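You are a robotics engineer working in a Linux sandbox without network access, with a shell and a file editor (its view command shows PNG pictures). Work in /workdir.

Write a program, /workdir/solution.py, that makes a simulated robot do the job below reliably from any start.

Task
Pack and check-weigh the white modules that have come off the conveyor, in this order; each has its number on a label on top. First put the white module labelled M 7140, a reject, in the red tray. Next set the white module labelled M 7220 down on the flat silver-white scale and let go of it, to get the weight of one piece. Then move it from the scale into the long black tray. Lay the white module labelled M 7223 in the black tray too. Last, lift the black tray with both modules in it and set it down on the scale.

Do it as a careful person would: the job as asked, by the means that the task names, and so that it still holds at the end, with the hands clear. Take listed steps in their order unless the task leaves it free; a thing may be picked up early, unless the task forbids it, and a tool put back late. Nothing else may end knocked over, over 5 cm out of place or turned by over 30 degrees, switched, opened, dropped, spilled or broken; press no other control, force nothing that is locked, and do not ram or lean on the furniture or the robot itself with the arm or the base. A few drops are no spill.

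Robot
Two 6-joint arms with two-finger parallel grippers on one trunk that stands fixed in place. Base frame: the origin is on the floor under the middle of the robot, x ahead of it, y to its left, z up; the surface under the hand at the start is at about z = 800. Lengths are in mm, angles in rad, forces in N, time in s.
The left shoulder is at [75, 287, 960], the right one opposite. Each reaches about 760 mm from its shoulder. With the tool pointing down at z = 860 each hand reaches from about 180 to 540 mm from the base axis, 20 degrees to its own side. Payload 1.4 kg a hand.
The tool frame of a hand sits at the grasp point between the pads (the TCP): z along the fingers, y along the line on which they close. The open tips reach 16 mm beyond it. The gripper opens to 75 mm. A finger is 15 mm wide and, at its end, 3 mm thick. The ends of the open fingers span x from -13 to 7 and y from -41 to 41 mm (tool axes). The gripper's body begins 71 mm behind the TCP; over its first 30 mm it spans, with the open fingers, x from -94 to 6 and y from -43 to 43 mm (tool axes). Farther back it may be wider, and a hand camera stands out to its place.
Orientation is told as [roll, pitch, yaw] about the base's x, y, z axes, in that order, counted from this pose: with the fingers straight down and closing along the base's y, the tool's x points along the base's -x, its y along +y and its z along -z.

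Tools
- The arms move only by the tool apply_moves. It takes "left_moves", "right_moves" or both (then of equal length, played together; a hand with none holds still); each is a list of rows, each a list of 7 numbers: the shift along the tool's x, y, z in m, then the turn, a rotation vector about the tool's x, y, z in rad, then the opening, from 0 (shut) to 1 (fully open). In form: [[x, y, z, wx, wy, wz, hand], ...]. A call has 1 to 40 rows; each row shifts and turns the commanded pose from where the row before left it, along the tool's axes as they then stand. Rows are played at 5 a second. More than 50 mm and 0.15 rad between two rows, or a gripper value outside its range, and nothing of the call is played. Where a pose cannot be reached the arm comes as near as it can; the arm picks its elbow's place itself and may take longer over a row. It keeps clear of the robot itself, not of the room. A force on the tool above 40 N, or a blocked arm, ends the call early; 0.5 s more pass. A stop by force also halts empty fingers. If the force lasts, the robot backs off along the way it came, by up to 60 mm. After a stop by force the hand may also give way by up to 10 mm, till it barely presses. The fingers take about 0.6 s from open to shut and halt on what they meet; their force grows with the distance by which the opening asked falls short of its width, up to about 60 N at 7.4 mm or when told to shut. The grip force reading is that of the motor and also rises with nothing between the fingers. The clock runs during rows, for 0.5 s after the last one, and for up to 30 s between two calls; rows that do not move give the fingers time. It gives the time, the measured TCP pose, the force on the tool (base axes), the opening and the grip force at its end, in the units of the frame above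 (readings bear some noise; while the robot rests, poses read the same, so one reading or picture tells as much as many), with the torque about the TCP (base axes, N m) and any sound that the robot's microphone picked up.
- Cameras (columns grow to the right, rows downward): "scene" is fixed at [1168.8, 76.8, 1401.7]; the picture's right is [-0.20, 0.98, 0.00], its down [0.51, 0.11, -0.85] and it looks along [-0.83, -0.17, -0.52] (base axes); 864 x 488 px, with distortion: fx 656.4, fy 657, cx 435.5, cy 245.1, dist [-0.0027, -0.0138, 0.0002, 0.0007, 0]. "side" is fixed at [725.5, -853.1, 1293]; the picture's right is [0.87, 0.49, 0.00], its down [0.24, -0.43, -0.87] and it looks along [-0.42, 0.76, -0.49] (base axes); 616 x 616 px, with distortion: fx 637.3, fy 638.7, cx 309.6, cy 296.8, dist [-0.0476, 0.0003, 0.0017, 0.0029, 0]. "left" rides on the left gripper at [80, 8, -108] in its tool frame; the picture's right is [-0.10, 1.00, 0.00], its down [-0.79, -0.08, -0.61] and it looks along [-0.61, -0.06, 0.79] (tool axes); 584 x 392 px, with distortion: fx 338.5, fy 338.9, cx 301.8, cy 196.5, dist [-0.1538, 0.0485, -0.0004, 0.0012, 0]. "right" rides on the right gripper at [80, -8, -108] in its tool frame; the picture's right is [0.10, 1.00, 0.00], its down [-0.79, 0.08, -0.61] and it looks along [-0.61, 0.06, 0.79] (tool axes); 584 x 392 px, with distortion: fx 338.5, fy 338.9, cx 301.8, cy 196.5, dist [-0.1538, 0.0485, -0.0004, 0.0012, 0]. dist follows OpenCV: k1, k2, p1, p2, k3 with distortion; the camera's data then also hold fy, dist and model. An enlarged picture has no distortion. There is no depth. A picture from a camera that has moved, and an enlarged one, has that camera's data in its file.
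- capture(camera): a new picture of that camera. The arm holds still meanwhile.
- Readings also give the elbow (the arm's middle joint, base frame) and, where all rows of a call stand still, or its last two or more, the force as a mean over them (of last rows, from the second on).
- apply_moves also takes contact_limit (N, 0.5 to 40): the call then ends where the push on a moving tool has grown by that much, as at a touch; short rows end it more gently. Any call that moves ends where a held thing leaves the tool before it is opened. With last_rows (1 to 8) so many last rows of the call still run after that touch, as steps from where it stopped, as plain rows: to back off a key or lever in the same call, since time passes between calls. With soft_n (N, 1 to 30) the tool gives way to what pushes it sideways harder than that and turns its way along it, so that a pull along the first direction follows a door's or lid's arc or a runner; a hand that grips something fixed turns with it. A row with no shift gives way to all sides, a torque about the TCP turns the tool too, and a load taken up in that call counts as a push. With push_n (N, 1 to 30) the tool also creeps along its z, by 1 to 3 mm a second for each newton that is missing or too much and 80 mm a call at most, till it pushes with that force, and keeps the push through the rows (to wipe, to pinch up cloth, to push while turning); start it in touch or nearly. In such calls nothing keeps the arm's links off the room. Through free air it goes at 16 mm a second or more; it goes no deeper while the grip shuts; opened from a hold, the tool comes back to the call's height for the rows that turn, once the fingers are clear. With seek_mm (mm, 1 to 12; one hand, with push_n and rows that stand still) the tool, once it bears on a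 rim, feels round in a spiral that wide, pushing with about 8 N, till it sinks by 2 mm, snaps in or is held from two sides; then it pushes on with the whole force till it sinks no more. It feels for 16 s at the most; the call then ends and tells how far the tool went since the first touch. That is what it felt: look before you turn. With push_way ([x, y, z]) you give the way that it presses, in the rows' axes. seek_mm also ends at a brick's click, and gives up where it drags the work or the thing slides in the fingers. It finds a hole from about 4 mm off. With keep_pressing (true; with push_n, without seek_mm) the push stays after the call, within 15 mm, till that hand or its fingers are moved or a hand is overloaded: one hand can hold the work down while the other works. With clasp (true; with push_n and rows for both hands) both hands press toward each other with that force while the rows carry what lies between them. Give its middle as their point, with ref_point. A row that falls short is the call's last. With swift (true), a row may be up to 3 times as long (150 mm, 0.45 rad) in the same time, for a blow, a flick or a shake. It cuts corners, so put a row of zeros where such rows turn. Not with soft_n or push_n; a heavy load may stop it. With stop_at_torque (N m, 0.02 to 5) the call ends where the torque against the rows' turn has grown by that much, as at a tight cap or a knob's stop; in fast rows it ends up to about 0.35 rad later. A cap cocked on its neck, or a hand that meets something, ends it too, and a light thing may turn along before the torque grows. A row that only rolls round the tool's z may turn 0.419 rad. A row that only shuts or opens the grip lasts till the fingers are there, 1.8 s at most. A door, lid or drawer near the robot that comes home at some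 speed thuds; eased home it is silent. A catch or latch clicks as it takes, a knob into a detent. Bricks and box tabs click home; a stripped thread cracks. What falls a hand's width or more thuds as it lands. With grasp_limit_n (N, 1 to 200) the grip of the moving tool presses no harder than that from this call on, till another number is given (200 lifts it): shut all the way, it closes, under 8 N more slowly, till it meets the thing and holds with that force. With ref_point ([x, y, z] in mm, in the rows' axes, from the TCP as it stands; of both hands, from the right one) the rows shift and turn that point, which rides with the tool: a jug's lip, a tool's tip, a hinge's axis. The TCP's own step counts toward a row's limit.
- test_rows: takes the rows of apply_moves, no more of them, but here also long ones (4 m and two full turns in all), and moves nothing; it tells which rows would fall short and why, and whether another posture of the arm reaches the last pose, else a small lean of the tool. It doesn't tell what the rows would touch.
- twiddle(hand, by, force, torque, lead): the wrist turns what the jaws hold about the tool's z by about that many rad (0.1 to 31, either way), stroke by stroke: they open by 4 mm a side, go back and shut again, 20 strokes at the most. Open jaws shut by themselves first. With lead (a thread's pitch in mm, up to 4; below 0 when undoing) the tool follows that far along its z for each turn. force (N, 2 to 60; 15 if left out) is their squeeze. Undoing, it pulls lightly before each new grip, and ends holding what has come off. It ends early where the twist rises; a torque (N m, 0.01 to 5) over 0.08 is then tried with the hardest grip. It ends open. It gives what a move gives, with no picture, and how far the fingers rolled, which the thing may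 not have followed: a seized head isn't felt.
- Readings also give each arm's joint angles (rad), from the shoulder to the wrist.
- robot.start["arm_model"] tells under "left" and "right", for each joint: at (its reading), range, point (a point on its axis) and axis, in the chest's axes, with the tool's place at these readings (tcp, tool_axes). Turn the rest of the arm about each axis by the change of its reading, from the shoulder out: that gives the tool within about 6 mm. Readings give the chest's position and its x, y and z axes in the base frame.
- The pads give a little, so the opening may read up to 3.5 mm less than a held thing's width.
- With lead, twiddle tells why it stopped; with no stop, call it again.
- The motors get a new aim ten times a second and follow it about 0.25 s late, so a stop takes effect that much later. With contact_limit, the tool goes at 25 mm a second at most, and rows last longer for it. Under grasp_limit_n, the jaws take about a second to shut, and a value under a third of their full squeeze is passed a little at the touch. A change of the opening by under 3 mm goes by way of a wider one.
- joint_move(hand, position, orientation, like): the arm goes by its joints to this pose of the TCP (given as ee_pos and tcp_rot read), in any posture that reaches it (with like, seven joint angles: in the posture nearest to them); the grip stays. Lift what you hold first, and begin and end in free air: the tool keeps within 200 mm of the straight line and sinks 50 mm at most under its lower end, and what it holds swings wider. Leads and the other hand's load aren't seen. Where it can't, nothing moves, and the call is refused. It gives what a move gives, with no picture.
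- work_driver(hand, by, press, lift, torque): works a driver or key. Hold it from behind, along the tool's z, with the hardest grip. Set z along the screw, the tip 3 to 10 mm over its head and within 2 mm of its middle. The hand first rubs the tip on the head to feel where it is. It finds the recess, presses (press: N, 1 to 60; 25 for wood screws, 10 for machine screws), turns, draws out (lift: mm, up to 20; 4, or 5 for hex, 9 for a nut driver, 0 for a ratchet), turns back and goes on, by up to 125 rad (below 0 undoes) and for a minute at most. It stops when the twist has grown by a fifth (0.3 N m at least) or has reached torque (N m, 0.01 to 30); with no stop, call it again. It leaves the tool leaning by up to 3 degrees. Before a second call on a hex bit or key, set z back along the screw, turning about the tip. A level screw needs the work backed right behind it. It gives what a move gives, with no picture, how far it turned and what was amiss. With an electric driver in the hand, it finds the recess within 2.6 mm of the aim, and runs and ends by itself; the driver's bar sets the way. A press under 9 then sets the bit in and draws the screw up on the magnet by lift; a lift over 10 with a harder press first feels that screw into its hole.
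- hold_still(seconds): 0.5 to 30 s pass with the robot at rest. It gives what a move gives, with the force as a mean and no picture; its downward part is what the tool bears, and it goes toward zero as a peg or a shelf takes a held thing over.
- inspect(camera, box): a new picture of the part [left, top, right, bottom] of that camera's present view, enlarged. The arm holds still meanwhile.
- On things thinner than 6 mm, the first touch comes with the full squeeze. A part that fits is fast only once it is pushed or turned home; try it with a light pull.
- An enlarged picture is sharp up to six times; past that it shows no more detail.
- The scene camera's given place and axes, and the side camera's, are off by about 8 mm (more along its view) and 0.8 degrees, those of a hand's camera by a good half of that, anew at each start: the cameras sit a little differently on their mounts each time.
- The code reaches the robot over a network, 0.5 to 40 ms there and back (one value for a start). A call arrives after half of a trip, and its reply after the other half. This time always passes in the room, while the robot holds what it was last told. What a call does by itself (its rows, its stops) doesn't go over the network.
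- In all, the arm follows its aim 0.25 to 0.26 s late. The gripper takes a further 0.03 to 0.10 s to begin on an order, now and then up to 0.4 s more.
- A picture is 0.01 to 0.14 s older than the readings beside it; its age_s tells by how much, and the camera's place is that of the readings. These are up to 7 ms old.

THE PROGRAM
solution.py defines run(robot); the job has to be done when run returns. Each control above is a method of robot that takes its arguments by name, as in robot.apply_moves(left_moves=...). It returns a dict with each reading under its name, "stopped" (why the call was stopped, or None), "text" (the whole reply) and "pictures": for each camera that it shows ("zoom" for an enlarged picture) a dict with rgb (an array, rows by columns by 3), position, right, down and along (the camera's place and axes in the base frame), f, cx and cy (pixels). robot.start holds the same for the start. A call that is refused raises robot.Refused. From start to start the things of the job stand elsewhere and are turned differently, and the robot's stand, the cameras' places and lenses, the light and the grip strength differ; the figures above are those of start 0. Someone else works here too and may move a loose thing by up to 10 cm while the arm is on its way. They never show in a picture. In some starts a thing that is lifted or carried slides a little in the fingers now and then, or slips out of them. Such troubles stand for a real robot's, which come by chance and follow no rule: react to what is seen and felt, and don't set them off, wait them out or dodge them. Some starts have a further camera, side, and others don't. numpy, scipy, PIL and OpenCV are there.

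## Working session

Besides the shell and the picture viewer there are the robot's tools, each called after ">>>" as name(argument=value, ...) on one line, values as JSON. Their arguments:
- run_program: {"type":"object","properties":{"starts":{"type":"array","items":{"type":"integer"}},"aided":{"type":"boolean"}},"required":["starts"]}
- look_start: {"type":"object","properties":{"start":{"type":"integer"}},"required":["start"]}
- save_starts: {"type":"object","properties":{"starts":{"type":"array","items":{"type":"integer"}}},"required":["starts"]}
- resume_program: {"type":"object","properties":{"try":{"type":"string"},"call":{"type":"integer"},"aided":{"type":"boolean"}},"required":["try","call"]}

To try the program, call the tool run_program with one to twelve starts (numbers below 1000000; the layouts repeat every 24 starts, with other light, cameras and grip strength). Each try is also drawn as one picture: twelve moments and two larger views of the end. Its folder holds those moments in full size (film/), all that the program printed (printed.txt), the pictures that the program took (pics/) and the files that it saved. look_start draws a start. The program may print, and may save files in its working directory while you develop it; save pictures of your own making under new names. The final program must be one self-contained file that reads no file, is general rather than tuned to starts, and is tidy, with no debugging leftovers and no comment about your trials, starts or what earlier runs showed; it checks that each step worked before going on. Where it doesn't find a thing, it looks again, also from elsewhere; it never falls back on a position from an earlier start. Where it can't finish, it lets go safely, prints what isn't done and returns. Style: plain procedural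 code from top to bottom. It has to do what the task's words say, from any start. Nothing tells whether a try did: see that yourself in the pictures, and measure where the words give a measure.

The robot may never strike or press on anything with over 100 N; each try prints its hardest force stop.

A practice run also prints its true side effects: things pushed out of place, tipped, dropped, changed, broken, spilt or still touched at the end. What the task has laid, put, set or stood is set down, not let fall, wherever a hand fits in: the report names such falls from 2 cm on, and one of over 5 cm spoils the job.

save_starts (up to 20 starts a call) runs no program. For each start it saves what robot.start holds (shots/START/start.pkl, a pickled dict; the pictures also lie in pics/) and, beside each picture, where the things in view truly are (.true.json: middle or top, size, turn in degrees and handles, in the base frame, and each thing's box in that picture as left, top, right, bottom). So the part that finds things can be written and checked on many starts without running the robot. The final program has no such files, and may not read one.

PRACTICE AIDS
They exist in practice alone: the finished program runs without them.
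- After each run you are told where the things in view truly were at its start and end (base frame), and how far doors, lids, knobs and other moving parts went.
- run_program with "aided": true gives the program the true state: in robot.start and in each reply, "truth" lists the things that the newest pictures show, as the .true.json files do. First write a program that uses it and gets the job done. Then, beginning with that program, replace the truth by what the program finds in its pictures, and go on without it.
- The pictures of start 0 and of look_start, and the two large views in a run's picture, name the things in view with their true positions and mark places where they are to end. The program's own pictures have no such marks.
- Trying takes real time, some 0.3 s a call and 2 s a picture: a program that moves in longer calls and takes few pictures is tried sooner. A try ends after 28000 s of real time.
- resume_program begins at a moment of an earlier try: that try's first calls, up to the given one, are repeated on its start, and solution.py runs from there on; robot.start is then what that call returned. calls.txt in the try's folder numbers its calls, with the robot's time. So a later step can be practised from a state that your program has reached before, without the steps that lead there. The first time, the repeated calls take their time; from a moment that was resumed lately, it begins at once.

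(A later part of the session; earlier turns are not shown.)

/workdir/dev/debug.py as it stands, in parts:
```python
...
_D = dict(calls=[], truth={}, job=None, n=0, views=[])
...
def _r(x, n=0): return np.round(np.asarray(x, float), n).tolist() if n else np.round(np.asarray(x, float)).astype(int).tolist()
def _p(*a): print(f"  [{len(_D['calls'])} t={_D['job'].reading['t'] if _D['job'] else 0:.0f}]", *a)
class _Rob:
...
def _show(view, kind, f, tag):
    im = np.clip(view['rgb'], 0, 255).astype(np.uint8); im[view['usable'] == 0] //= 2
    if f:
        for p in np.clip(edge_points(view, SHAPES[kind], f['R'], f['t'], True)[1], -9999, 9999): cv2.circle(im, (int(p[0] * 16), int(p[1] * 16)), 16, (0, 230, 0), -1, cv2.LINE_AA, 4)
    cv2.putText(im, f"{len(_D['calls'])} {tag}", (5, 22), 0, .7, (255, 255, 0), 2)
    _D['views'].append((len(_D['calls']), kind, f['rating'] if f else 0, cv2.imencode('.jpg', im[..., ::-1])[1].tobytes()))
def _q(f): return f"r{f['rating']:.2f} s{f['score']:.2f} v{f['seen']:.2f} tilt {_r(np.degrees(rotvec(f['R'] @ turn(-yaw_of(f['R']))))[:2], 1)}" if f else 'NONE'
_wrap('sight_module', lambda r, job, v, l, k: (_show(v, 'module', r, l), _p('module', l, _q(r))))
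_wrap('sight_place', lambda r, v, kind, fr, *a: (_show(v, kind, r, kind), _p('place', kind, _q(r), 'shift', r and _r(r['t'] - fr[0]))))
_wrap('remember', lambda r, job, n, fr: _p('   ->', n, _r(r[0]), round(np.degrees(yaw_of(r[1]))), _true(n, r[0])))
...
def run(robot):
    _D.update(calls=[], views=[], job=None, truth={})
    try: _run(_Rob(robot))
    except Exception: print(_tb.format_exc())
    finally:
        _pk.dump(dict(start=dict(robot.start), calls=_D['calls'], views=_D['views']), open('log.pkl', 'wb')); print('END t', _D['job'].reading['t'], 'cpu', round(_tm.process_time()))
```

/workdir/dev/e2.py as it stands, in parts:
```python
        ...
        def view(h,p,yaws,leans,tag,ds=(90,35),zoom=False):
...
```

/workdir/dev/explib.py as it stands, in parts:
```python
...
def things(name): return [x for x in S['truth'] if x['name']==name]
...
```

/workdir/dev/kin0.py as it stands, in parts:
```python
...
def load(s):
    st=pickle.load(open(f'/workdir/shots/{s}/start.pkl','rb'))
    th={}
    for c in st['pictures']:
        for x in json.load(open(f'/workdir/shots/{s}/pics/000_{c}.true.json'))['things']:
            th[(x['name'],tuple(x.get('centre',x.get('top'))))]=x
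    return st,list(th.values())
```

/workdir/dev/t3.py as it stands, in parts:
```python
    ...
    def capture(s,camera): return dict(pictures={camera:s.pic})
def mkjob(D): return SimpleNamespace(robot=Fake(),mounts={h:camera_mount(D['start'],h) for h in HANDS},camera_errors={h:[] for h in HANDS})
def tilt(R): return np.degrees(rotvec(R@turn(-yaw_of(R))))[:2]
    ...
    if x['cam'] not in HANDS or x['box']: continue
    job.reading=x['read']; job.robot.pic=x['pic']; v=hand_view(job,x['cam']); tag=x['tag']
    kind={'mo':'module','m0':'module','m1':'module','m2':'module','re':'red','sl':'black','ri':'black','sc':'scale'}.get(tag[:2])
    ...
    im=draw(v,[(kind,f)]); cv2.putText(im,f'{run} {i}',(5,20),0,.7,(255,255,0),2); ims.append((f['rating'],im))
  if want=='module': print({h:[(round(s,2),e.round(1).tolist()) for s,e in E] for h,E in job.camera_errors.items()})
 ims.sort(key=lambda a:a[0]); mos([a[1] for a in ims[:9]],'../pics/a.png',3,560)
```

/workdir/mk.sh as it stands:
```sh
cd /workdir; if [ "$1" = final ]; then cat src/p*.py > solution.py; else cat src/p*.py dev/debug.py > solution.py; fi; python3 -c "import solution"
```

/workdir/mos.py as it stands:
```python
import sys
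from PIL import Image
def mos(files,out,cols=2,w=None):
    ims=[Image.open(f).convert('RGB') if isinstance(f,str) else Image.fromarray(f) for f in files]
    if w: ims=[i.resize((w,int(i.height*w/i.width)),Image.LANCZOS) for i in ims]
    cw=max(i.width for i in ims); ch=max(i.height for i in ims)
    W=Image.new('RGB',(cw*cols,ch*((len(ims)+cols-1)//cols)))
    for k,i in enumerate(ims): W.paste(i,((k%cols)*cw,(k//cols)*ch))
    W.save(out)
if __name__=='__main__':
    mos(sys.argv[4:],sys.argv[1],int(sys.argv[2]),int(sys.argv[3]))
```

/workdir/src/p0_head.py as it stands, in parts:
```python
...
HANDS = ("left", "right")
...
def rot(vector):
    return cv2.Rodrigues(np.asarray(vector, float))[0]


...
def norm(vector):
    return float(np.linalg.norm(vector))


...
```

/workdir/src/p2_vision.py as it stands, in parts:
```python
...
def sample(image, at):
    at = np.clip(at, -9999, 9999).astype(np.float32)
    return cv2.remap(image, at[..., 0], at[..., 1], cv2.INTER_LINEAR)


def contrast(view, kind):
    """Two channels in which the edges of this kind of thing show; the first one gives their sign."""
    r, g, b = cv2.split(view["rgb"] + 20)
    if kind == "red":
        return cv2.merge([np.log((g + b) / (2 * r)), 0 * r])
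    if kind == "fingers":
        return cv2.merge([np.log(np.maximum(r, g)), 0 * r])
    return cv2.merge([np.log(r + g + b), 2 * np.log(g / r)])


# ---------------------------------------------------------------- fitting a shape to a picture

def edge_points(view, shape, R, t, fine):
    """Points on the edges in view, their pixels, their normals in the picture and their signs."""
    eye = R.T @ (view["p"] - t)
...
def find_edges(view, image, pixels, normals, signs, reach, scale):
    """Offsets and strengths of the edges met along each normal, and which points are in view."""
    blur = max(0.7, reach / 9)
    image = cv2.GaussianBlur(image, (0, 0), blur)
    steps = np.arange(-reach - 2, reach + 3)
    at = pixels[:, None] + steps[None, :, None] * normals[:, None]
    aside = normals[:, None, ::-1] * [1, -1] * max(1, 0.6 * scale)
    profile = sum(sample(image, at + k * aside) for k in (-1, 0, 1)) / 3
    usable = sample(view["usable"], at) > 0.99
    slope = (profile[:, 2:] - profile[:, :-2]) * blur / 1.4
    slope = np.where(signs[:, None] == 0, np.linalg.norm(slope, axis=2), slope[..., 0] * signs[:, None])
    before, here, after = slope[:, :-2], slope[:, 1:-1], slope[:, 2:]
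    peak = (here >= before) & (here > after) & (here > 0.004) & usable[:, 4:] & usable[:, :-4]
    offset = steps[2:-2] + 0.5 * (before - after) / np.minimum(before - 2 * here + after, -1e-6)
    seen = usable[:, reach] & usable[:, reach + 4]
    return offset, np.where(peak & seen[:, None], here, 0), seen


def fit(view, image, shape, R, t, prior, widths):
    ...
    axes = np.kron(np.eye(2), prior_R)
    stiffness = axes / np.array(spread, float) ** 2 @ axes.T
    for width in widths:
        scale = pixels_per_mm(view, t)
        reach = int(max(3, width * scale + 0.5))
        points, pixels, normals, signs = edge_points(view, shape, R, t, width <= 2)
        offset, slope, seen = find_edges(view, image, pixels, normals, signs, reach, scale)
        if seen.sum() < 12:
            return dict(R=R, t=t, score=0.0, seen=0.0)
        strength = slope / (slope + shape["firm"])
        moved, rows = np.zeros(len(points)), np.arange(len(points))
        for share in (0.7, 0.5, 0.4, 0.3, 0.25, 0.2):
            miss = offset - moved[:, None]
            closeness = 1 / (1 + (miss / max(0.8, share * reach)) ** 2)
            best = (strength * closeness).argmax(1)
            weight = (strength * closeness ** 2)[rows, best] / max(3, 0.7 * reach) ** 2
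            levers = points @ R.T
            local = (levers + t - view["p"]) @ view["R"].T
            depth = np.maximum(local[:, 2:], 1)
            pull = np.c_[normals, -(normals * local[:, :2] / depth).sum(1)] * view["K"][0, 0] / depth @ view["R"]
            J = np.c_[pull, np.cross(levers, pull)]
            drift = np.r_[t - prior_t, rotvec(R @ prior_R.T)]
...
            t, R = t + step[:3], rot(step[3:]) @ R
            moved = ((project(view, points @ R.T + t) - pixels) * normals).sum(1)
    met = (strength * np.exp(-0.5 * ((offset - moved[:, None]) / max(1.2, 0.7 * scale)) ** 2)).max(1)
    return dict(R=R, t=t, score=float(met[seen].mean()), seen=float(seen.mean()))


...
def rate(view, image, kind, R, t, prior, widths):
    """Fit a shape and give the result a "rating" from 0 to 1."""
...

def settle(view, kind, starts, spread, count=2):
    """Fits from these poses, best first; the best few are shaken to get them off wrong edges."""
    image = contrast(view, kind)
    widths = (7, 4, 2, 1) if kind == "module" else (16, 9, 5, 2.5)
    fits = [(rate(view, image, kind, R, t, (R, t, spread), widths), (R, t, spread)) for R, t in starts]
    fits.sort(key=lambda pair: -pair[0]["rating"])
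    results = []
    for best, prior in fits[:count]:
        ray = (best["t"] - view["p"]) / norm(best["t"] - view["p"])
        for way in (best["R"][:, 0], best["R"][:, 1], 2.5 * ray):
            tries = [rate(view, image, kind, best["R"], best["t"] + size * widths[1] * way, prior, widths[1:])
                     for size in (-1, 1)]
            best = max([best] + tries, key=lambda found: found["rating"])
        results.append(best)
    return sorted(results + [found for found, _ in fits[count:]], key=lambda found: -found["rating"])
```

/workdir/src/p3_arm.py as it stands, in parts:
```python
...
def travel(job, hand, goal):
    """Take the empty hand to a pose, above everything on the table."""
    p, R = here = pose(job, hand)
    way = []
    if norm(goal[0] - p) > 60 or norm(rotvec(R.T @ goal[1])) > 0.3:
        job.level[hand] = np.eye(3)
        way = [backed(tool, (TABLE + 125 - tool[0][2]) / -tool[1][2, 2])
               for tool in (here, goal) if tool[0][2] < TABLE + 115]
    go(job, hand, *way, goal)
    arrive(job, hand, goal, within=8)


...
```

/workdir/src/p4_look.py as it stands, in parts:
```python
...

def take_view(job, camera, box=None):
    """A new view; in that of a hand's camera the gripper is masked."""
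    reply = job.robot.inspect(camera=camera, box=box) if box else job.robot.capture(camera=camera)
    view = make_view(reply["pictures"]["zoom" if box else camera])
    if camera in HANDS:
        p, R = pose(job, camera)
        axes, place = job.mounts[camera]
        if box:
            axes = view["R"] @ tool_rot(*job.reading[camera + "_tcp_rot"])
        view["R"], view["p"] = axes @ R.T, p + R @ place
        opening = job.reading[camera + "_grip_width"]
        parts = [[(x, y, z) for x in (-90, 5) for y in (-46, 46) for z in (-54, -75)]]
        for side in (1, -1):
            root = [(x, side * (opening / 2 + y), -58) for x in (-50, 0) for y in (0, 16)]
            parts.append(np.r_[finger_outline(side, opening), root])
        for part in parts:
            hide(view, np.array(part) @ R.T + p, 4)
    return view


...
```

View /workdir/runs/007_start0/film.png

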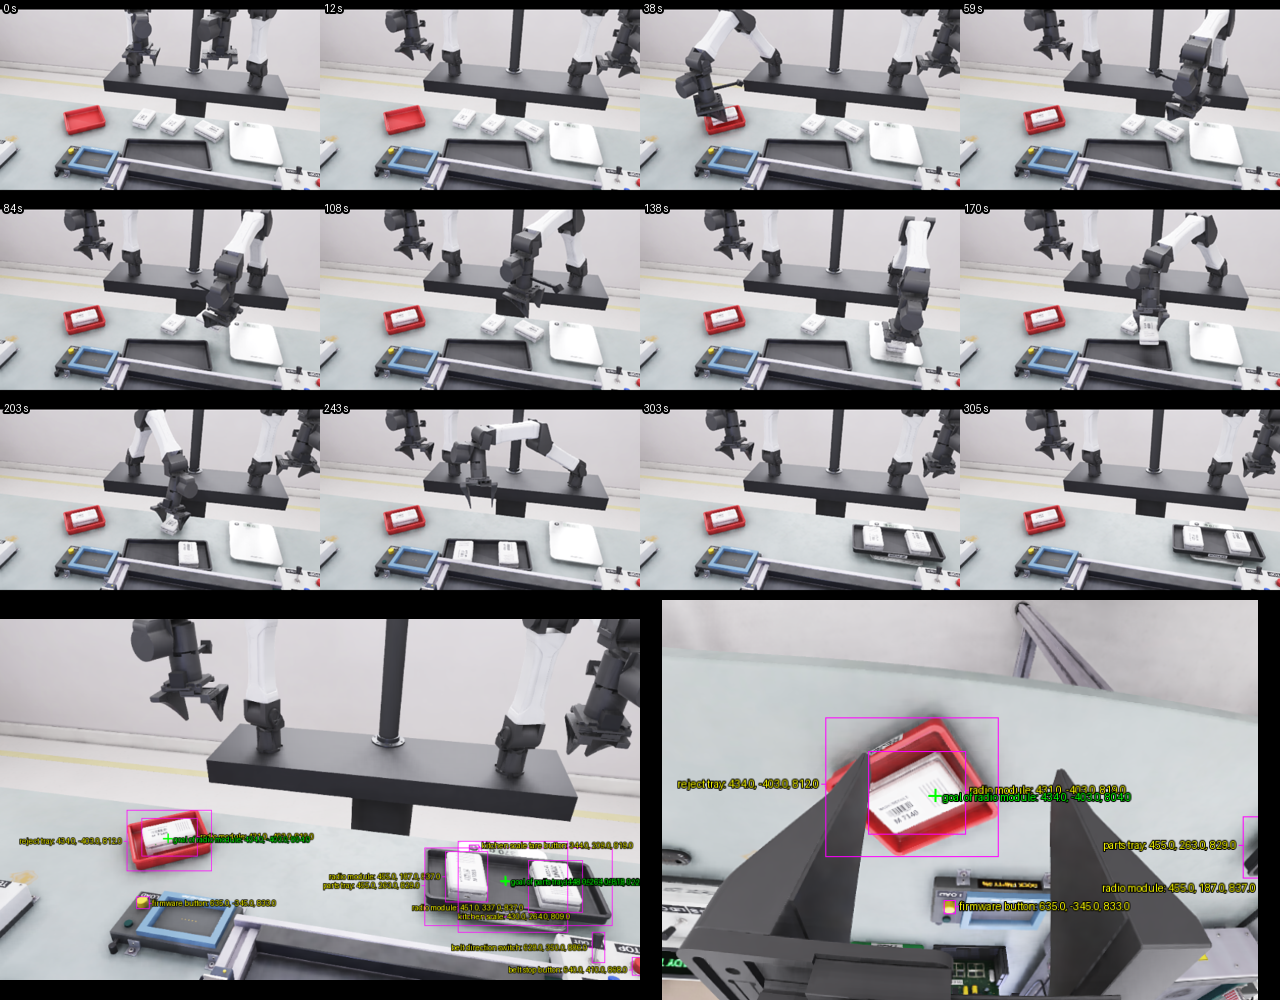

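```bash
cd /workdir; head -90 runs/007_start0/printed.txt; cat > dev/vw.py <<'E'
import pickle,glob,sys,cv2,numpy as np
sys.path.insert(0,'/workdir')
from mos import mos
a=sys.argv[1].split('_'); D=pickle.load(open(glob.glob(f'/workdir/runs/{int(a[0]):03d}_start{a[1]}/log.pkl')[0],'rb'))
sel=sys.argv[4:]; ims=[cv2.imdecode(np.frombuffer(j,np.uint8),1)[...,::-1] for n,k,r,j in D['views'] if str(n) in sel or k in sel or f'{n}{k[0]}' in sel]
for s in sel:
    if s[0]=='p': ims+=[cv2.imdecode(np.frombuffer(v['rgb'],np.uint8),1) for v in D['calls'][int(s[1:])-1][2]['pictures'].values()]
mos(ims,'/workdir/pics/a.png',int(sys.argv[2]),int(sys.argv[3]))
E
cd dev; python3 vw.py 7_0 4 440 black 187
```

```text
  [4 t=7]    -> black [569, -30, 800] 99 err [3, 4, 0]
  [5 t=7]    -> 7220 [416, 108, 800] -121 err [11, 5, 0]
  [6 t=7]    -> 7140 [386, -153, 800] 168 err [10, 8, 0]
  [7 t=7]    -> 7223 [400, -31, 800] 158 err [10, 7, 0]
  [8 t=7]    -> red [439, -393, 800] 126 err [5, 10, 0]
  [9 t=7]    -> scale [439, 268, 800] 0 err [9, 4, 0]
  [9 t=7] spot scene ['7140', '7220', '7223', 'black', 'red', 'scale']
done: find the modules, the trays and the scale
  [11 t=16] place red r0.74 s0.78 v0.85 tilt [-0.9, 1.4] shift [-11, -13, 8]
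  [11 t=16]    -> red [430, -403, 807] 124 err [-4, 0, 7]
  [11 t=16] PICK 7140 right lean 0 [0, 0, 22]
  [13 t=20] module 7140 r0.82 s0.88 v0.80 tilt [-1.8, 0.2]
  [13 t=20]    -> 7140 [377, -159, 798] 166 err [1, 2, -2]
  [15 t=22] module 7140 r0.85 s0.85 v1.00 tilt [-0.3, -0.5]
  [15 t=22]    -> 7140 [377, -159, 798] 166 err [1, 2, -2]
  [17 t=25] hold 7140 61.3 tool in thing [-0.3, -0.1, 21.7]
  [20 t=28] seat [0.1, 0.1, 21.4] lean 0.6 w 61.3 z 867.9
  [22 t=32] seat [0.0, 0.1, 21.3] lean 0.5 w 61.3 z 883.7
  [22 t=32] place red r0.52 s0.74 v0.31 tilt [-0.0, -0.0] shift [-1, 0, -2]
  [22 t=32]    -> red [429, -404, 806] 124 err [-5, -1, 6]
  [24 t=34] seat [-0.0, 0.1, 21.3] lean 0.4 w 61.3 z 875.4
  [24 t=34] place red r0.59 s0.81 v0.34 tilt [-0.1, -0.0] shift [1, 1, -1]
  [24 t=34]    -> red [430, -403, 805] 123 err [-4, 0, 5]
  [33 t=44] touch -6.8 xy [1, -1] F [-0.6, 0.7, 2.3]
  [33 t=44]    -> 7140 [432, -404, 803] 123 err [1, -2, -1]
  [36 t=48] module 7140 r0.83 s0.83 v1.00 tilt [-1.7, 0.2]
  [36 t=48]    -> 7140 [430, -406, 802] 124 err [-1, -3, -2]
  [36 t=48] place red r0.64 s0.77 v0.54 tilt [-0.2, -0.0] shift [5, 1, -1]
  [36 t=48]    -> red [435, -403, 798] 124 err [1, 0, -2]
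done: put M 7140 in the red tray
  [39 t=54] place scale r0.54 s0.59 v0.74 tilt [-0.6, 0.1] shift [1, -10, -3]
  [39 t=54]    -> scale [440, 260, 797] -1 err [10, -4, -3]
  [39 t=54] PICK 7220 left lean 0 [0, 0, 22]
  [42 t=60] module 7220 r0.81 s0.87 v0.78 tilt [-1.8, -3.7]
  [42 t=60]    -> 7220 [404, 94, 801] -121 err [-1, -9, 1]
  [44 t=61] module 7220 r0.83 s0.83 v1.00 tilt [-0.2, -0.8]
  [44 t=61]    -> 7220 [404, 92, 803] -121 err [-1, -11, 3]
  [47 t=66] hold 7220 61.4 tool in thing [1.3, -0.8, 20.0]
  [50 t=69] seat [0.7, -0.4, 20.2] lean 0.3 w 61.4 z 871.2
  [53 t=75] seat [0.8, -0.4, 20.3] lean 0.2 w 61.4 z 867.3
  [53 t=75] place scale NONE shift None
setback: the scale is not in sight
  [62 t=92] touch 0.9 xy [1, -1] F [0.0, 0.3, 2.3]
  [62 t=92]    -> 7220 [405, 91, 804] -121 err [-1, -10, 4]
  [66 t=100] place scale r0.76 s0.81 v0.79 tilt [-0.8, -4.2] shift [1, 0, 7]
  [66 t=100]    -> scale [431, 261, 797] 0 err [1, -3, -3]
  [66 t=100] PICK 7220 left lean 0 [0, 0, 22]
  [68 t=108] module 7220 r0.84 s0.84 v1.00 tilt [-2.4, -3.0]
  [68 t=108]    -> 7220 [401, 88, 803] -121 err [-3, -14, 3]
  [70 t=110] module 7220 r0.60 s0.61 v0.93 tilt [2.7, -1.8]
  [70 t=110]    -> 7220 [375, 89, 815] -122 err [1, -9, 15]
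  [72 t=112] module 7220 r0.85 s0.85 v1.00 tilt [-3.2, 1.6]
  [72 t=112]    -> 7220 [369, 83, 804] -122 err [-5, -15, 4]
  [74 t=114] module 7220 r0.86 s0.86 v1.00 tilt [-0.0, -0.1]
  [74 t=114]    -> 7220 [370, 83, 804] -121 err [-4, -15, 4]
  [76 t=115] module 7220 r0.86 s0.86 v1.00 tilt [0.0, 0.1]
  [76 t=115]    -> 7220 [371, 83, 803] -121 err [-3, -15, 3]
  [78 t=119] hold 7220 61.2 tool in thing [-0.0, -1.5, 20.8]
  [81 t=122] seat [-0.8, 0.4, 20.7] lean 0.5 w 61.2 z 872.5
  [84 t=132] seat [-0.8, 0.4, 20.6] lean 0.6 w 61.2 z 868.4
  [84 t=132] place scale r0.42 s0.74 v0.33 tilt [0.0, 0.1] shift [0, 1, 1]
  [84 t=132]    -> scale [432, 262, 798] 0 err [2, -2, -2]
  [86 t=134] seat [-0.8, 0.4, 20.6] lean 0.5 w 61.2 z 869.7
  [86 t=134] place scale r0.44 s0.84 v0.24 tilt [0.0, 0.1] shift [0, 1, 0]
  [86 t=134]    -> scale [432, 263, 798] 0 err [2, -1, -2]
  [94 t=142] touch 0.4 xy [2, 0] F [0.3, -1.5, 3.3]
  [94 t=142]    -> 7220 [452, 263, 817] 0 err [2, -1, -1]
  [97 t=147] module 7220 r0.68 s0.68 v1.00 tilt [0.5, 0.1]
  [97 t=147]    -> 7220 [451, 263, 817] -1 err [1, -1, -1]
  [97 t=147] place scale r0.46 s0.88 v0.36 tilt [0.1, 0.2] shift [0, 0, -1]
  [97 t=147]    -> scale [432, 263, 798] -1 err [2, -1, -2]
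done: weigh M 7220
  [101 t=154] place black r0.66 s0.70 v0.85 tilt [-2.1, -4.2] shift [-1, -24, 21]
  [101 t=154]    -> black [560, -50, 809] 100 err [-6, -16, 9]
  [101 t=154] PICK 7220 left lean 25 [-16, 0, 22]
  [103 t=158] module 7220 r0.62 s0.62 v1.00 tilt [-0.6, -3.0]
  [103 t=158]    -> 7220 [452, 261, 828] 0 err [2, -3, 10]
  [105 t=159] module 7220 r0.60 s0.60 v1.00 tilt [-0.3, -0.5]
  [105 t=159]    -> 7220 [452, 262, 827] 0 err [2, -2, 9]
  [107 t=163] hold 7220 61.5 tool in thing [-15.3, 0.0, 21.9]
  [110 t=166] seat [-17.6, 0.5, 24.5] lean 24.4 w 61.5 z 881.1
  [113 t=171] seat [-16.4, 0.5, 23.6] lean 24.8 w 61.5 z 882.0
  [113 t=171] place black r0.57 s0.68 v0.56 tilt [-0.1, -0.1] shift [1, 1, 2]
  [113 t=171]    -> black [561, -49, 811] 100 err [-5, -15, 11]
  [115 t=173] seat [-16.2, 0.5, 23.5] lean 25.0 w 61.5 z 884.3
  [115 t=173] place black r0.41 s0.56 v0.36 tilt [-0.1, -0.1] shift [2, 3, 2]
  [115 t=173]    -> black [563, -46, 813] 99 err [-3, -12, 13]
  [123 t=181] touch -3.4 xy [2, -1] F [-1.7, -0.1, 0.8]
  [123 t=181]    -> 7220 [553, 27, 815] 9 err [0, -12, 11]
  [126 t=186] module 7220 r0.89 s0.89 v1.00 tilt [-0.9, 0.6]
```

View /workdir/pics/a.png

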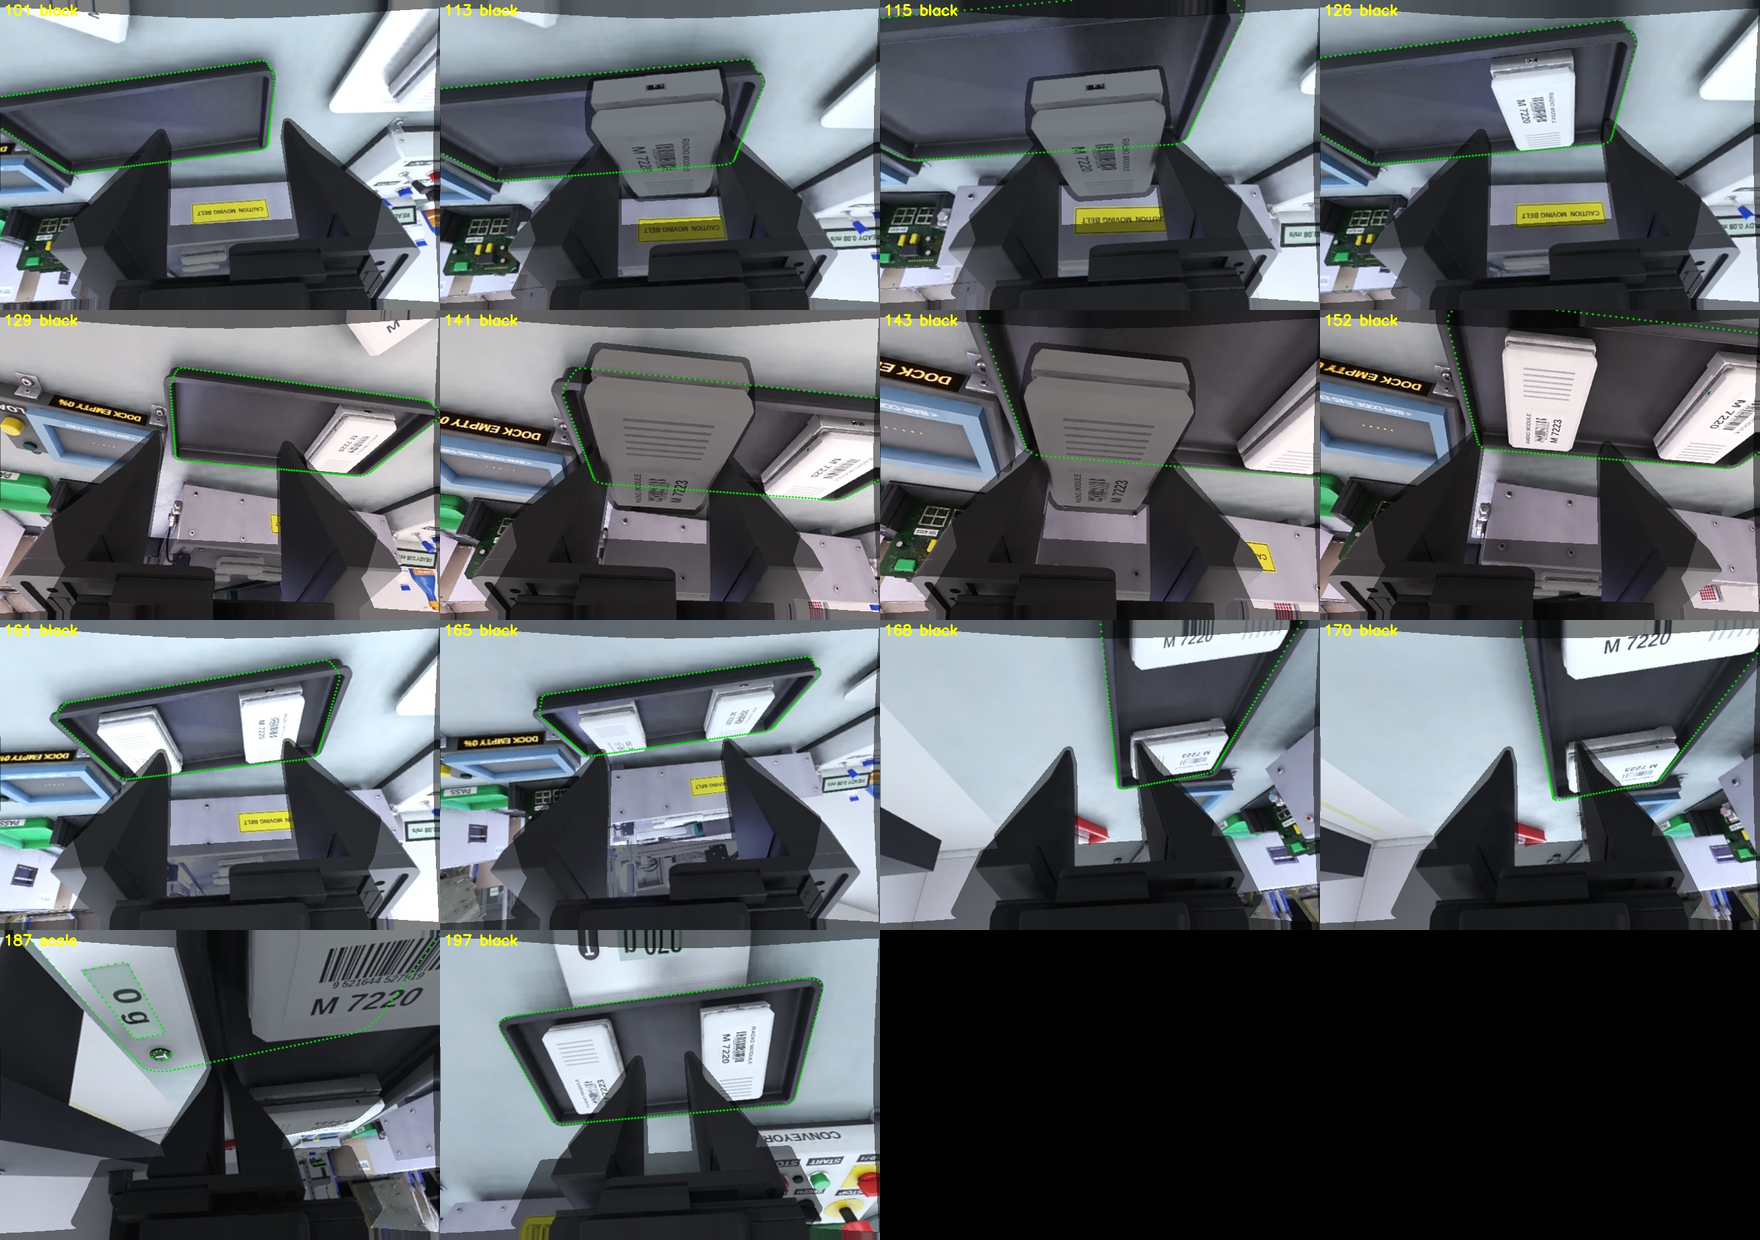

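```bash
cd /workdir; python3 - <<'E'
s=open('src/p2_vision.py').read()
a=s.index('def contrast('); b=s.index('# ---------------------------------------------------------------- fitting')
s=s[:a]+'''def contrast(view, kind):
    """Two channels in which the edges of this kind of thing show; the first one gives their sign."""
    r, g, b = cv2.split(cv2.GaussianBlur(view["rgb"], (0, 0), 0.6) + 20)
    if kind == "red":
        return cv2.merge([np.log(np.maximum((g + b) / (2 * r), 0.55)), 0 * r])
    if kind == "black":
        light = np.maximum(r, g)
        return cv2.merge([np.log(np.maximum(light, 0.5 * np.percentile(light[view["usable"] > 0], 80))), 0 * r])
    if kind == "fingers":
        return cv2.merge([np.log(np.maximum(r, g)), 0 * r])
    return cv2.merge([np.log(r + g + b), 2 * np.log(g / r)])


'''+s[b:]
s=s.replace('''    blur = max(0.7, reach / 9)
    image = cv2.GaussianBlur(image, (0, 0), blur)
''','''    blur = max(0.7, reach / 12)
''').replace('''    profile = sum(sample(image, at + k * aside) for k in (-1, 0, 1)) / 3
''','''    profile = sum(sample(image, at + k * aside) for k in (-1, 0, 1)) / 3
    profile = cv2.GaussianBlur(profile, (2 * int(2 * blur) + 1, 1), blur - 0.3)
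''')
s=s.replace('''            step = np.linalg.solve(J.T @ (J * weight[:, None]) + stiffness,
                                   J.T @ (weight * miss[rows, best]) - stiffness @ drift)
''','''            play = np.linalg.inv(J.T @ (J * weight[:, None]) + stiffness)
            step = play @ (J.T @ (weight * miss[rows, best]) - stiffness @ drift)
''').replace("score=float(met[seen].mean()), seen=float(seen.mean()))","score=float(met[seen].mean()), seen=float(seen.mean()), play=play)").replace("score=0.0, seen=0.0)","score=0.0, seen=0.0, play=np.linalg.inv(stiffness))")
a=s.index('def settle(')
s=s[:a]+'''def settle(view, kind, starts, spread, count=2):
    """Fits from these poses, best first. The best few are shaken where they have play, to get them off wrong edges."""
    image = contrast(view, kind)
    widths = (7, 4, 2, 1) if kind == "module" else (16, 9, 5, 2.5)
    fits = [(rate(view, image, kind, R, t, (R, t, spread), widths), (R, t, spread)) for R, t in starts]
    fits.sort(key=lambda pair: -pair[0]["rating"])
    results = []
    for best, prior in fits:
        if len(results) < count and all(norm(best["t"] - other["t"]) > 5 for other in results):
            axes = np.kron(np.eye(2), prior[0])
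            sizes = np.minimum(2 * np.array(spread), [1.4 * widths[1]] * 3 + [0.05] * 3)
            for k in (4, 3, 2, 0, 1, 4, 2):
                way = axes.T @ best["play"] @ axes[:, k]
                way = axes @ way / max(abs(way[k]) / sizes[k], np.abs(way / sizes).max() / 2)
                tries = [rate(view, image, kind, rot(step[3:]) @ best["R"], best["t"] + step[:3], prior, widths[1:])
                         for step in (way, -way)]
                best = max([best] + tries, key=lambda found: found["rating"])
        results.append(best)
    return sorted(results, key=lambda found: -found["rating"])


'''
s=s.replace("if len(results) < count and all(","if count and all(").replace("            axes = np.kron(np.eye(2), prior[0])\n","            count -= 1\n            axes = np.kron(np.eye(2), prior[0])\n")
open('src/p2_vision.py','w').write(s)
s=open('src/p3_arm.py').read()
s=s.replace("        job.level[hand] = np.eye(3)\n","")
open('src/p3_arm.py','w').write(s)
s=open('dev/debug.py').read()
s=s.replace('''def _p(*a): print(f"  [{len(_D['calls'])} t={_D['job'].reading['t'] if _D['job'] else 0:.0f}]", *a)''','''def _p(*a): _D['trace'].append(f"[{len(_D['calls'])} t={_D['job'].reading['t'] if _D['job'] else 0:.0f}] " + ' '.join(map(str, a)))
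_print = print
def print(*a):
    _p('###', *a)
    if a[0] != 'done:': _print(len(_D['calls']), *a)
def _case(fn, v, *a): _D['cases'].append((len(_D['calls']), fn, dict(v, rgb=cv2.imencode('.png', v['rgb'].astype(np.uint8))[1], usable=cv2.imencode('.png', v['usable'].astype(np.uint8))[1]), a))''')
s=s.replace("lambda r, job, v, l, k: (_show(","lambda r, job, v, l, k: (_case('module', v, l, job.things[l], k, r), _show(").replace("lambda r, v, kind, fr, *a: (_show(","lambda r, v, kind, fr, *a: (_case('place', v, kind, fr, *a, r), _show(")
s=s.replace("_D.update(calls=[], views=[],","_D.update(calls=[], views=[], cases=[], trace=[],").replace("views=_D['views']), open('log.pkl', 'wb'));","views=_D['views'], cases=_D['cases']), open('log.pkl', 'wb')); open('trace.txt', 'w').write('\\n'.join(_D['trace']) + '\\n');")
open('dev/debug.py','w').write(s)
E
cd dev; python3 - <<'E'
s=open('t3.py').read()
s=s.replace("camera_errors={h:[] for h in HANDS})","level={h:np.eye(3) for h in HANDS})").replace("hand_view(job","take_view(job").replace("  if want=='module': print({h:[(round(s,2),e.round(1).tolist()) for s,e in E] for h,E in job.camera_errors.items()})\n","")
open('t3.py','w').write(s)
E
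python3 t3.py black | cut -d' ' -f1-30 | awk 'NR%2'; python3 t3.py scale;  python3 t3.py module | awk 'NR%3==0'; cd ..; sh mk.sh; df -h /workdir | tail -1; du -sh runs/007*
```

```text
6_7 16 slot 90 r 0.51 s 0.61 seen 0.54 other 0.48 [-1. 11. 22.] [3.4 0.2] -3.3  0.7s
6_7 20 rim 110 r 0.61 s 0.70 seen 0.63 other 0.54 [ 5.  3. 20.] [ 2.6 -0. ] -2.5  0.7s
6_7 28 slot 90 r 0.50 s 0.59 seen 0.56 other 0.33 [ 4. -3. 11.] [ 0.5 -2.9] 0.4  0.8s
6_7 32 rim 110 r 0.48 s 0.52 seen 0.79 other 0.27 [-0.  5. 17.] [-0.3 -1.6] -0.5  0.7s
6_20 16 slot 90 r 0.56 s 0.70 seen 0.48 other 0.51 [-2. -5. -0.] [-0.3  0. ] 0.5  0.7s
6_20 20 rim 110 r 0.51 s 0.57 seen 0.71 other 0.43 [-7. -7.  5.] [-1.2  0.4] 0.4  0.7s
6_20 25 slot 90 r 0.56 s 0.66 seen 0.58 other 0.40 [  1. -10.  12.] [-2.1  0.7] -2.2  0.7s
6_20 29 rim 110 r 0.27 s 0.32 seen 0.60 other 0.23 [  99. -129.   20.] [-0.4 -0.1] 5.7  0.7s
6_11 16 slot 90 r 0.56 s 0.64 seen 0.63 other 0.35 [11.  7. 15.] [ 0.  -1.8] -1.3  0.7s
6_11 20 rim 110 r 0.55 s 0.64 seen 0.59 other 0.44 [ 4.  1. 20.] [-0.2 -2.4] -0.3  0.7s
6_11 28 slot 90 r 0.57 s 0.68 seen 0.56 other 0.37 [ 4. -8. 14.] [-2.  -1.8] -0.7  0.7s
6_11 32 rim 110 r 0.55 s 0.63 seen 0.64 other 0.38 [ 1. -7. 20.] [-2.  -2.3] -1.1  0.7s
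5 28 slotL hover r 0.48 s 0.70 seen 0.28 other 0.39 [ 9. -9. 16.] [-2.4 -0.4] 1.6  0.7s
5 31 slotL after r 0.47 s 0.55 seen 0.59 other 0.37 [ 17. -23.  13.] [-1.5 -2.5] 3.2  0.7s
5 40 slotR above r 0.43 s 0.69 seen 0.20 other 0.41 [-3.  3.  6.] [-0.7 -0.7] -0.4  0.7s
5 44 rim hover r 0.58 s 0.69 seen 0.57 other 0.51 [ 1. -3. 12.] [-2.1 -2.5] 2.0  0.7s
5 46 rim at r 0.42 s 0.64 seen 0.25 other 0.39 [-3. 65. 19.] [0.6 0.3] 1.6  0.8s
6_7 30 scale 130 r 0.56 s 0.89 seen 0.45 other 0.48 [10.  9. -1.] [ 1.2 -1.9] -0.2  0.8s
6_7 31 scale 45 r 0.54 s 0.89 seen 0.39 other 0.53 [ 9.  6. -2.] [ 1.4 -2. ] -0.2  0.9s
6_20 27 scale 130 r 0.56 s 0.87 seen 0.47 other 0.36 [ 10. -11.  -0.] [-2.3 -2. ] -2.6  0.9s
6_20 28 scale 45 r 0.53 s 0.88 seen 0.40 other 0.41 [ 8. -5. -2.] [-1.8 -1.9] -2.4  0.9s
6_11 30 scale 130 r 0.56 s 0.89 seen 0.45 other 0.38 [15.  0. -1.] [-0.3 -2.5] -0.8  0.9s
6_11 31 scale 45 r 0.53 s 0.89 seen 0.38 other 0.36 [11.  1. -2.] [-0.1 -2.6] -0.6  0.9s
5 17 scale hover r 0.43 s 0.84 seen 0.22 other 0.29 [11.  2. -5.] [ 0.2 -1.9] 2.3  0.9s
5 18 scale above r 0.46 s 0.85 seen 0.26 other 0.40 [ 3.  2. -5.] [ 0.3 -2.6] 2.2  0.9s
5 20 scale after r 0.49 s 0.89 seen 0.40 other 0.37 [ 8.  3. -4.] [ 0.4 -2.4] 2.1  0.8s
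6_7 13 mod 90 r 0.78 s 0.78 seen 1.00 other 0.29 [-3. 14.  8.] [ 3.  -0.5] -2.9 7223 0.3s
6_7 23 mod 35 r 0.85 s 0.85 seen 1.00 other 0.25 [ 2. -6. -1.] [-0.5 -2.2] -0.1 7220 0.3s
6_20 10 mod 90 r 0.81 s 0.82 seen 0.95 other 0.14 [-2. -1. -2.] [-0.6  1.2] 1.2 7140 0.3s
6_20 14 mod 35 r 0.76 s 0.76 seen 1.00 other 0.15 [ 1.  2. -2.] [-0.1 -0.1] 0.3 7223 0.3s
6_11 10 mod 90 r 0.85 s 0.85 seen 1.00 other 0.28 [5. 7. 1.] [-0.3 -2.2] 0.7 7140 0.3s
6_11 14 mod 35 r 0.26 s 0.36 seen 0.53 other 0.23 [ 32. 117.  10.] [ 1.  -0.4] -6.7 None 0.3s
6_11 25 mod 90 r 0.77 s 0.77 seen 1.00 other 0.24 [  2. -15.  10.] [-2.4 -2.6] -1.4 7223 0.3s
5 2 m0 near r 0.82 s 0.82 seen 1.00 other 0.16 [ 5. -3. -4.] [-2.  -1.7] 0.2 7140 0.4s
5 13 m2 near r 0.85 s 0.85 seen 1.00 other 0.10 [  3. -10.  -1.] [-1.2 -3. ] 1.4 7220 0.4s
5 24 m2b near r 0.59 s 0.59 seen 1.00 other 0.29 [-0.  1. 10.] [ 0.2 -1.8] 1.6 7220 0.3s
5 35 m1 near r 0.76 s 0.76 seen 1.00 other 0.09 [-2.  6. -3.] [-1.1 -0.6] 0.8 7223 0.3s
/dev/vda        252G  2.0G   80G   3% /
48M	runs/007_start0
```

```bash
cd /workdir && ls && wc -l src/*.py dev/*.py && cat src/p0_head.py src/p1_shapes.py
```

```text
dev
mk.sh
mos.py
pics
runs
shots
solution.py
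src
start0
summ.py
    80 src/p0_head.py
    79 src/p1_shapes.py
   327 src/p2_vision.py
   126 src/p3_arm.py
   234 src/p4_look.py
    81 src/p5_plan.py
   361 src/p6_job.py
    61 dev/debug.py
    55 dev/e1.py
    38 dev/e2.py
    34 dev/explib.py
    28 dev/f1.py
     4 dev/f2.py
    30 dev/f3.py
    10 dev/g1.py
    17 dev/g2.py
    15 dev/g3.py
    35 dev/g4.py
    14 dev/g5.py
    31 dev/g6.py
    38 dev/kin0.py
    31 dev/kinpart.py
     9 dev/lg.py
    14 dev/lib.py
    22 dev/reach.py
    24 dev/t1.py
    15 dev/t2.py
    29 dev/t3.py
    11 dev/t4.py
    17 dev/t5.py
    20 dev/v0.py
    60 dev/v1.py
    19 dev/v2.py
     8 dev/vw.py
  1977 total
"""Pack and check-weigh the radio modules. Lengths in mm, angles in rad, base frame."""
from itertools import product
from math import atan2, cos, pi, radians, sin
from types import SimpleNamespace

import cv2
import numpy as np

REJECT, SAMPLE, SECOND = "7140", "7220", "7223"

TABLE = 800.0
UP = np.array([0.0, 0.0, 1.0])
DOWN = np.diag([-1.0, 1.0, -1.0])
HANDS = ("left", "right")


class Setback(Exception):
    """Something went wrong that a new attempt may mend."""


# ---------------------------------------------------------------- geometry

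def rot(vector):
    return cv2.Rodrigues(np.asarray(vector, float))[0]


def rotvec(R):
    return cv2.Rodrigues(R)[0].ravel()


def turn(yaw):
    return rot([0, 0, yaw])


def yaw_of(R):
    return atan2(R[1, 0] - R[0, 1], R[0, 0] + R[1, 1])


def wrap(angle, period=2 * pi):
    return (angle + period / 2) % period - period / 2


def norm(vector):
    return float(np.linalg.norm(vector))


def tool_rot(roll, pitch, yaw):
    return turn(yaw) @ rot([0, pitch, 0]) @ rot([roll, 0, 0]) @ DOWN


def nearest_rotation(rows):
    u, _, vt = np.linalg.svd(np.array(rows, float))
    return u @ vt


def tilt_of(R):
    return float(np.arccos(np.clip(R[2, 2], -1, 1)))


def combine(frame, local):
    """A pose is (place, axes). This gives, in the base frame, one that is told in another."""
    return frame[0] + frame[1] @ local[0], frame[1] @ local[1]


def invert(frame):
    return -frame[1].T @ frame[0], frame[1].T


def relative(frame, other):
    return combine(invert(frame), other)


def raised(frame, by):
    return frame[0] + by * UP, frame[1]


def backed(tool, by):
    return tool[0] - by * tool[1][:, 2], tool[1]


# ---------------------------------------------------------------- what the things look like
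# Each shape has its origin in the middle of its underside and x along its length.
# "hull" spans its outline. "lines" are edges within it, (from, to, normal of the face, sign):
# with sign 1 the brighter side is on the right, with sign 0 it may be either.

def ring(a, b, radius, z, n=4):
    corners = enumerate([(1, 1), (-1, 1), (-1, -1), (1, -1)])
    return [(sx * (a - radius) + radius * cos(w), sy * (b - radius) + radius * sin(w), z)
            for k, (sx, sy) in corners for w in np.linspace(k * pi / 2, (k + 1) * pi / 2, n)]


def loop(points, sign=1):
    return [(a, b, UP, sign) for a, b in zip(points, points[1:] + points[:1])]


def patch(x0, x1, y0, y1, z, sign=1):
    return loop([(x0, y0, z), (x1, y0, z), (x1, y1, z), (x0, y1, z)], sign)


def tray_shape(a, b, height, firm):
    hull = ring(a, b, 10, height - 1) + ring(a, b, 10, height - 4) + ring(a - 2.5, b - 2.5, 7, 1)
    return dict(half=(a, b), height=height, period=pi, sign=1, gap=4, firm=firm,
                hull=np.array(hull), lines=[], fine=[])


def finger_outline(side, opening):
    """Outline of one finger as its hand camera sees it, in tool axes."""
    y = opening / 2
    points = [(7.8, y + 21, -48.5), (7.8, y + 6.3, -13), (6.8, y + 2, 15.3),
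              (6.8, y, 15.3), (-5.7, y, 17), (-35.5, y, -24.5)]
    return (np.array(points) * [1, side, 1])[::side]


GROOVE = 18.5
SHAPES = {
    "module": dict(
        half=(50, 31), height=30, period=2 * pi, sign=-1, gap=3, firm=0.012,
        hull=np.array(ring(50, 31, 0.5, 1, 2) + ring(50, 31, 0.5, 14, 2)
                      + ring(50, 31, 5, 26, 2) + ring(45.5, 26.5, 0, 30, 1)),
        lines=[((50, 25, GROOVE), (50, -25, GROOVE), (1, 0, 0), 1),
               ((-50, -25, GROOVE), (-50, 25, GROOVE), (-1, 0, 0), 1),
               ((-44, 31, GROOVE), (44, 31, GROOVE), (0, 1, 0), 1),
               ((44, -31, GROOVE), (-44, -31, GROOVE), (0, -1, 0), 1)]
        + patch(-34, -2.5, -2, 6.5, 30.3)[1:],
        fine=[edge for x in 18 + 4.52 * np.arange(6) for edge in patch(x - 0.85, x + 0.85, -17, 17, 30)]),
    "red": tray_shape(72.5, 67.5, 25, 0.04),
    "black": tray_shape(145, 67.5, 22, 0.06),
    "scale": dict(
        half=(110, 85), height=18, period=2 * pi, sign=0, gap=4, firm=0.012,
        hull=np.array(ring(110, 85, 20, 12, 5) + ring(110, 85, 20, 17, 5)),
        lines=patch(-98, -74, -30, 30, 18, 0)
        + loop([(x - 86, y - 55, z) for x, y, z in ring(9.5, 9.5, 9.5, 20, 3)[::3]]),
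        fine=[]),
}
# Where things are laid: height of the floor, its middle along x, and its half length and width.
FLOORS = {"red": (4, 0, 67.5, 62.5), "black": (4, 0, 140, 62.5), "scale": (18, 18, 73, 70)}
TITLES = {"red": "the red tray", "black": "the black tray", "scale": "the scale"}
# The print on a module's lid as blocks of ink: x from, x to, y from, y to, darkness.
PRINT = [(16, 43, -17, 17, 0.13), (-37.5, 1, 11, 14.6, 0.35), (-34, -2.5, -2.3, 6.6, 0.45),
         (-30, -6, -5, -2.3, 0.25), (-33, -26, -14.5, -7.8, 0.45), (-23, -3, -14.5, -7.8, 0.38)]
# The digits 0 to 9 as pen strokes through points "xy" of a grid.
DIGITS = ["40 11 04 05 18 49 59 88 95 94 81 50 40", "17 59 50 10 90", "17 28 49 69 88 97 85 22 10 90",
          "07 29 69 88 87 75 45 74 93 92 70 30 02", "70 79 69 03 02 92", "89 19 15 56 85 93 81 50 20 02",
          "88 59 28 05 03 11 40 71 93 85 56 25 03", "09 99 98 55 43 30",
          "45 16 18 49 88 86 45 13 01 40 91 83 45", "11 40 71 94 96 88 59 28 06 14 43 74 96"]


def kind_of(name):
    return name if name in SHAPES else "module"


def title(name):
    return TITLES.get(name, "module M " + name)


def body(name, frame):
    return SHAPES[kind_of(name)]["hull"] @ frame[1].T + frame[0]
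```

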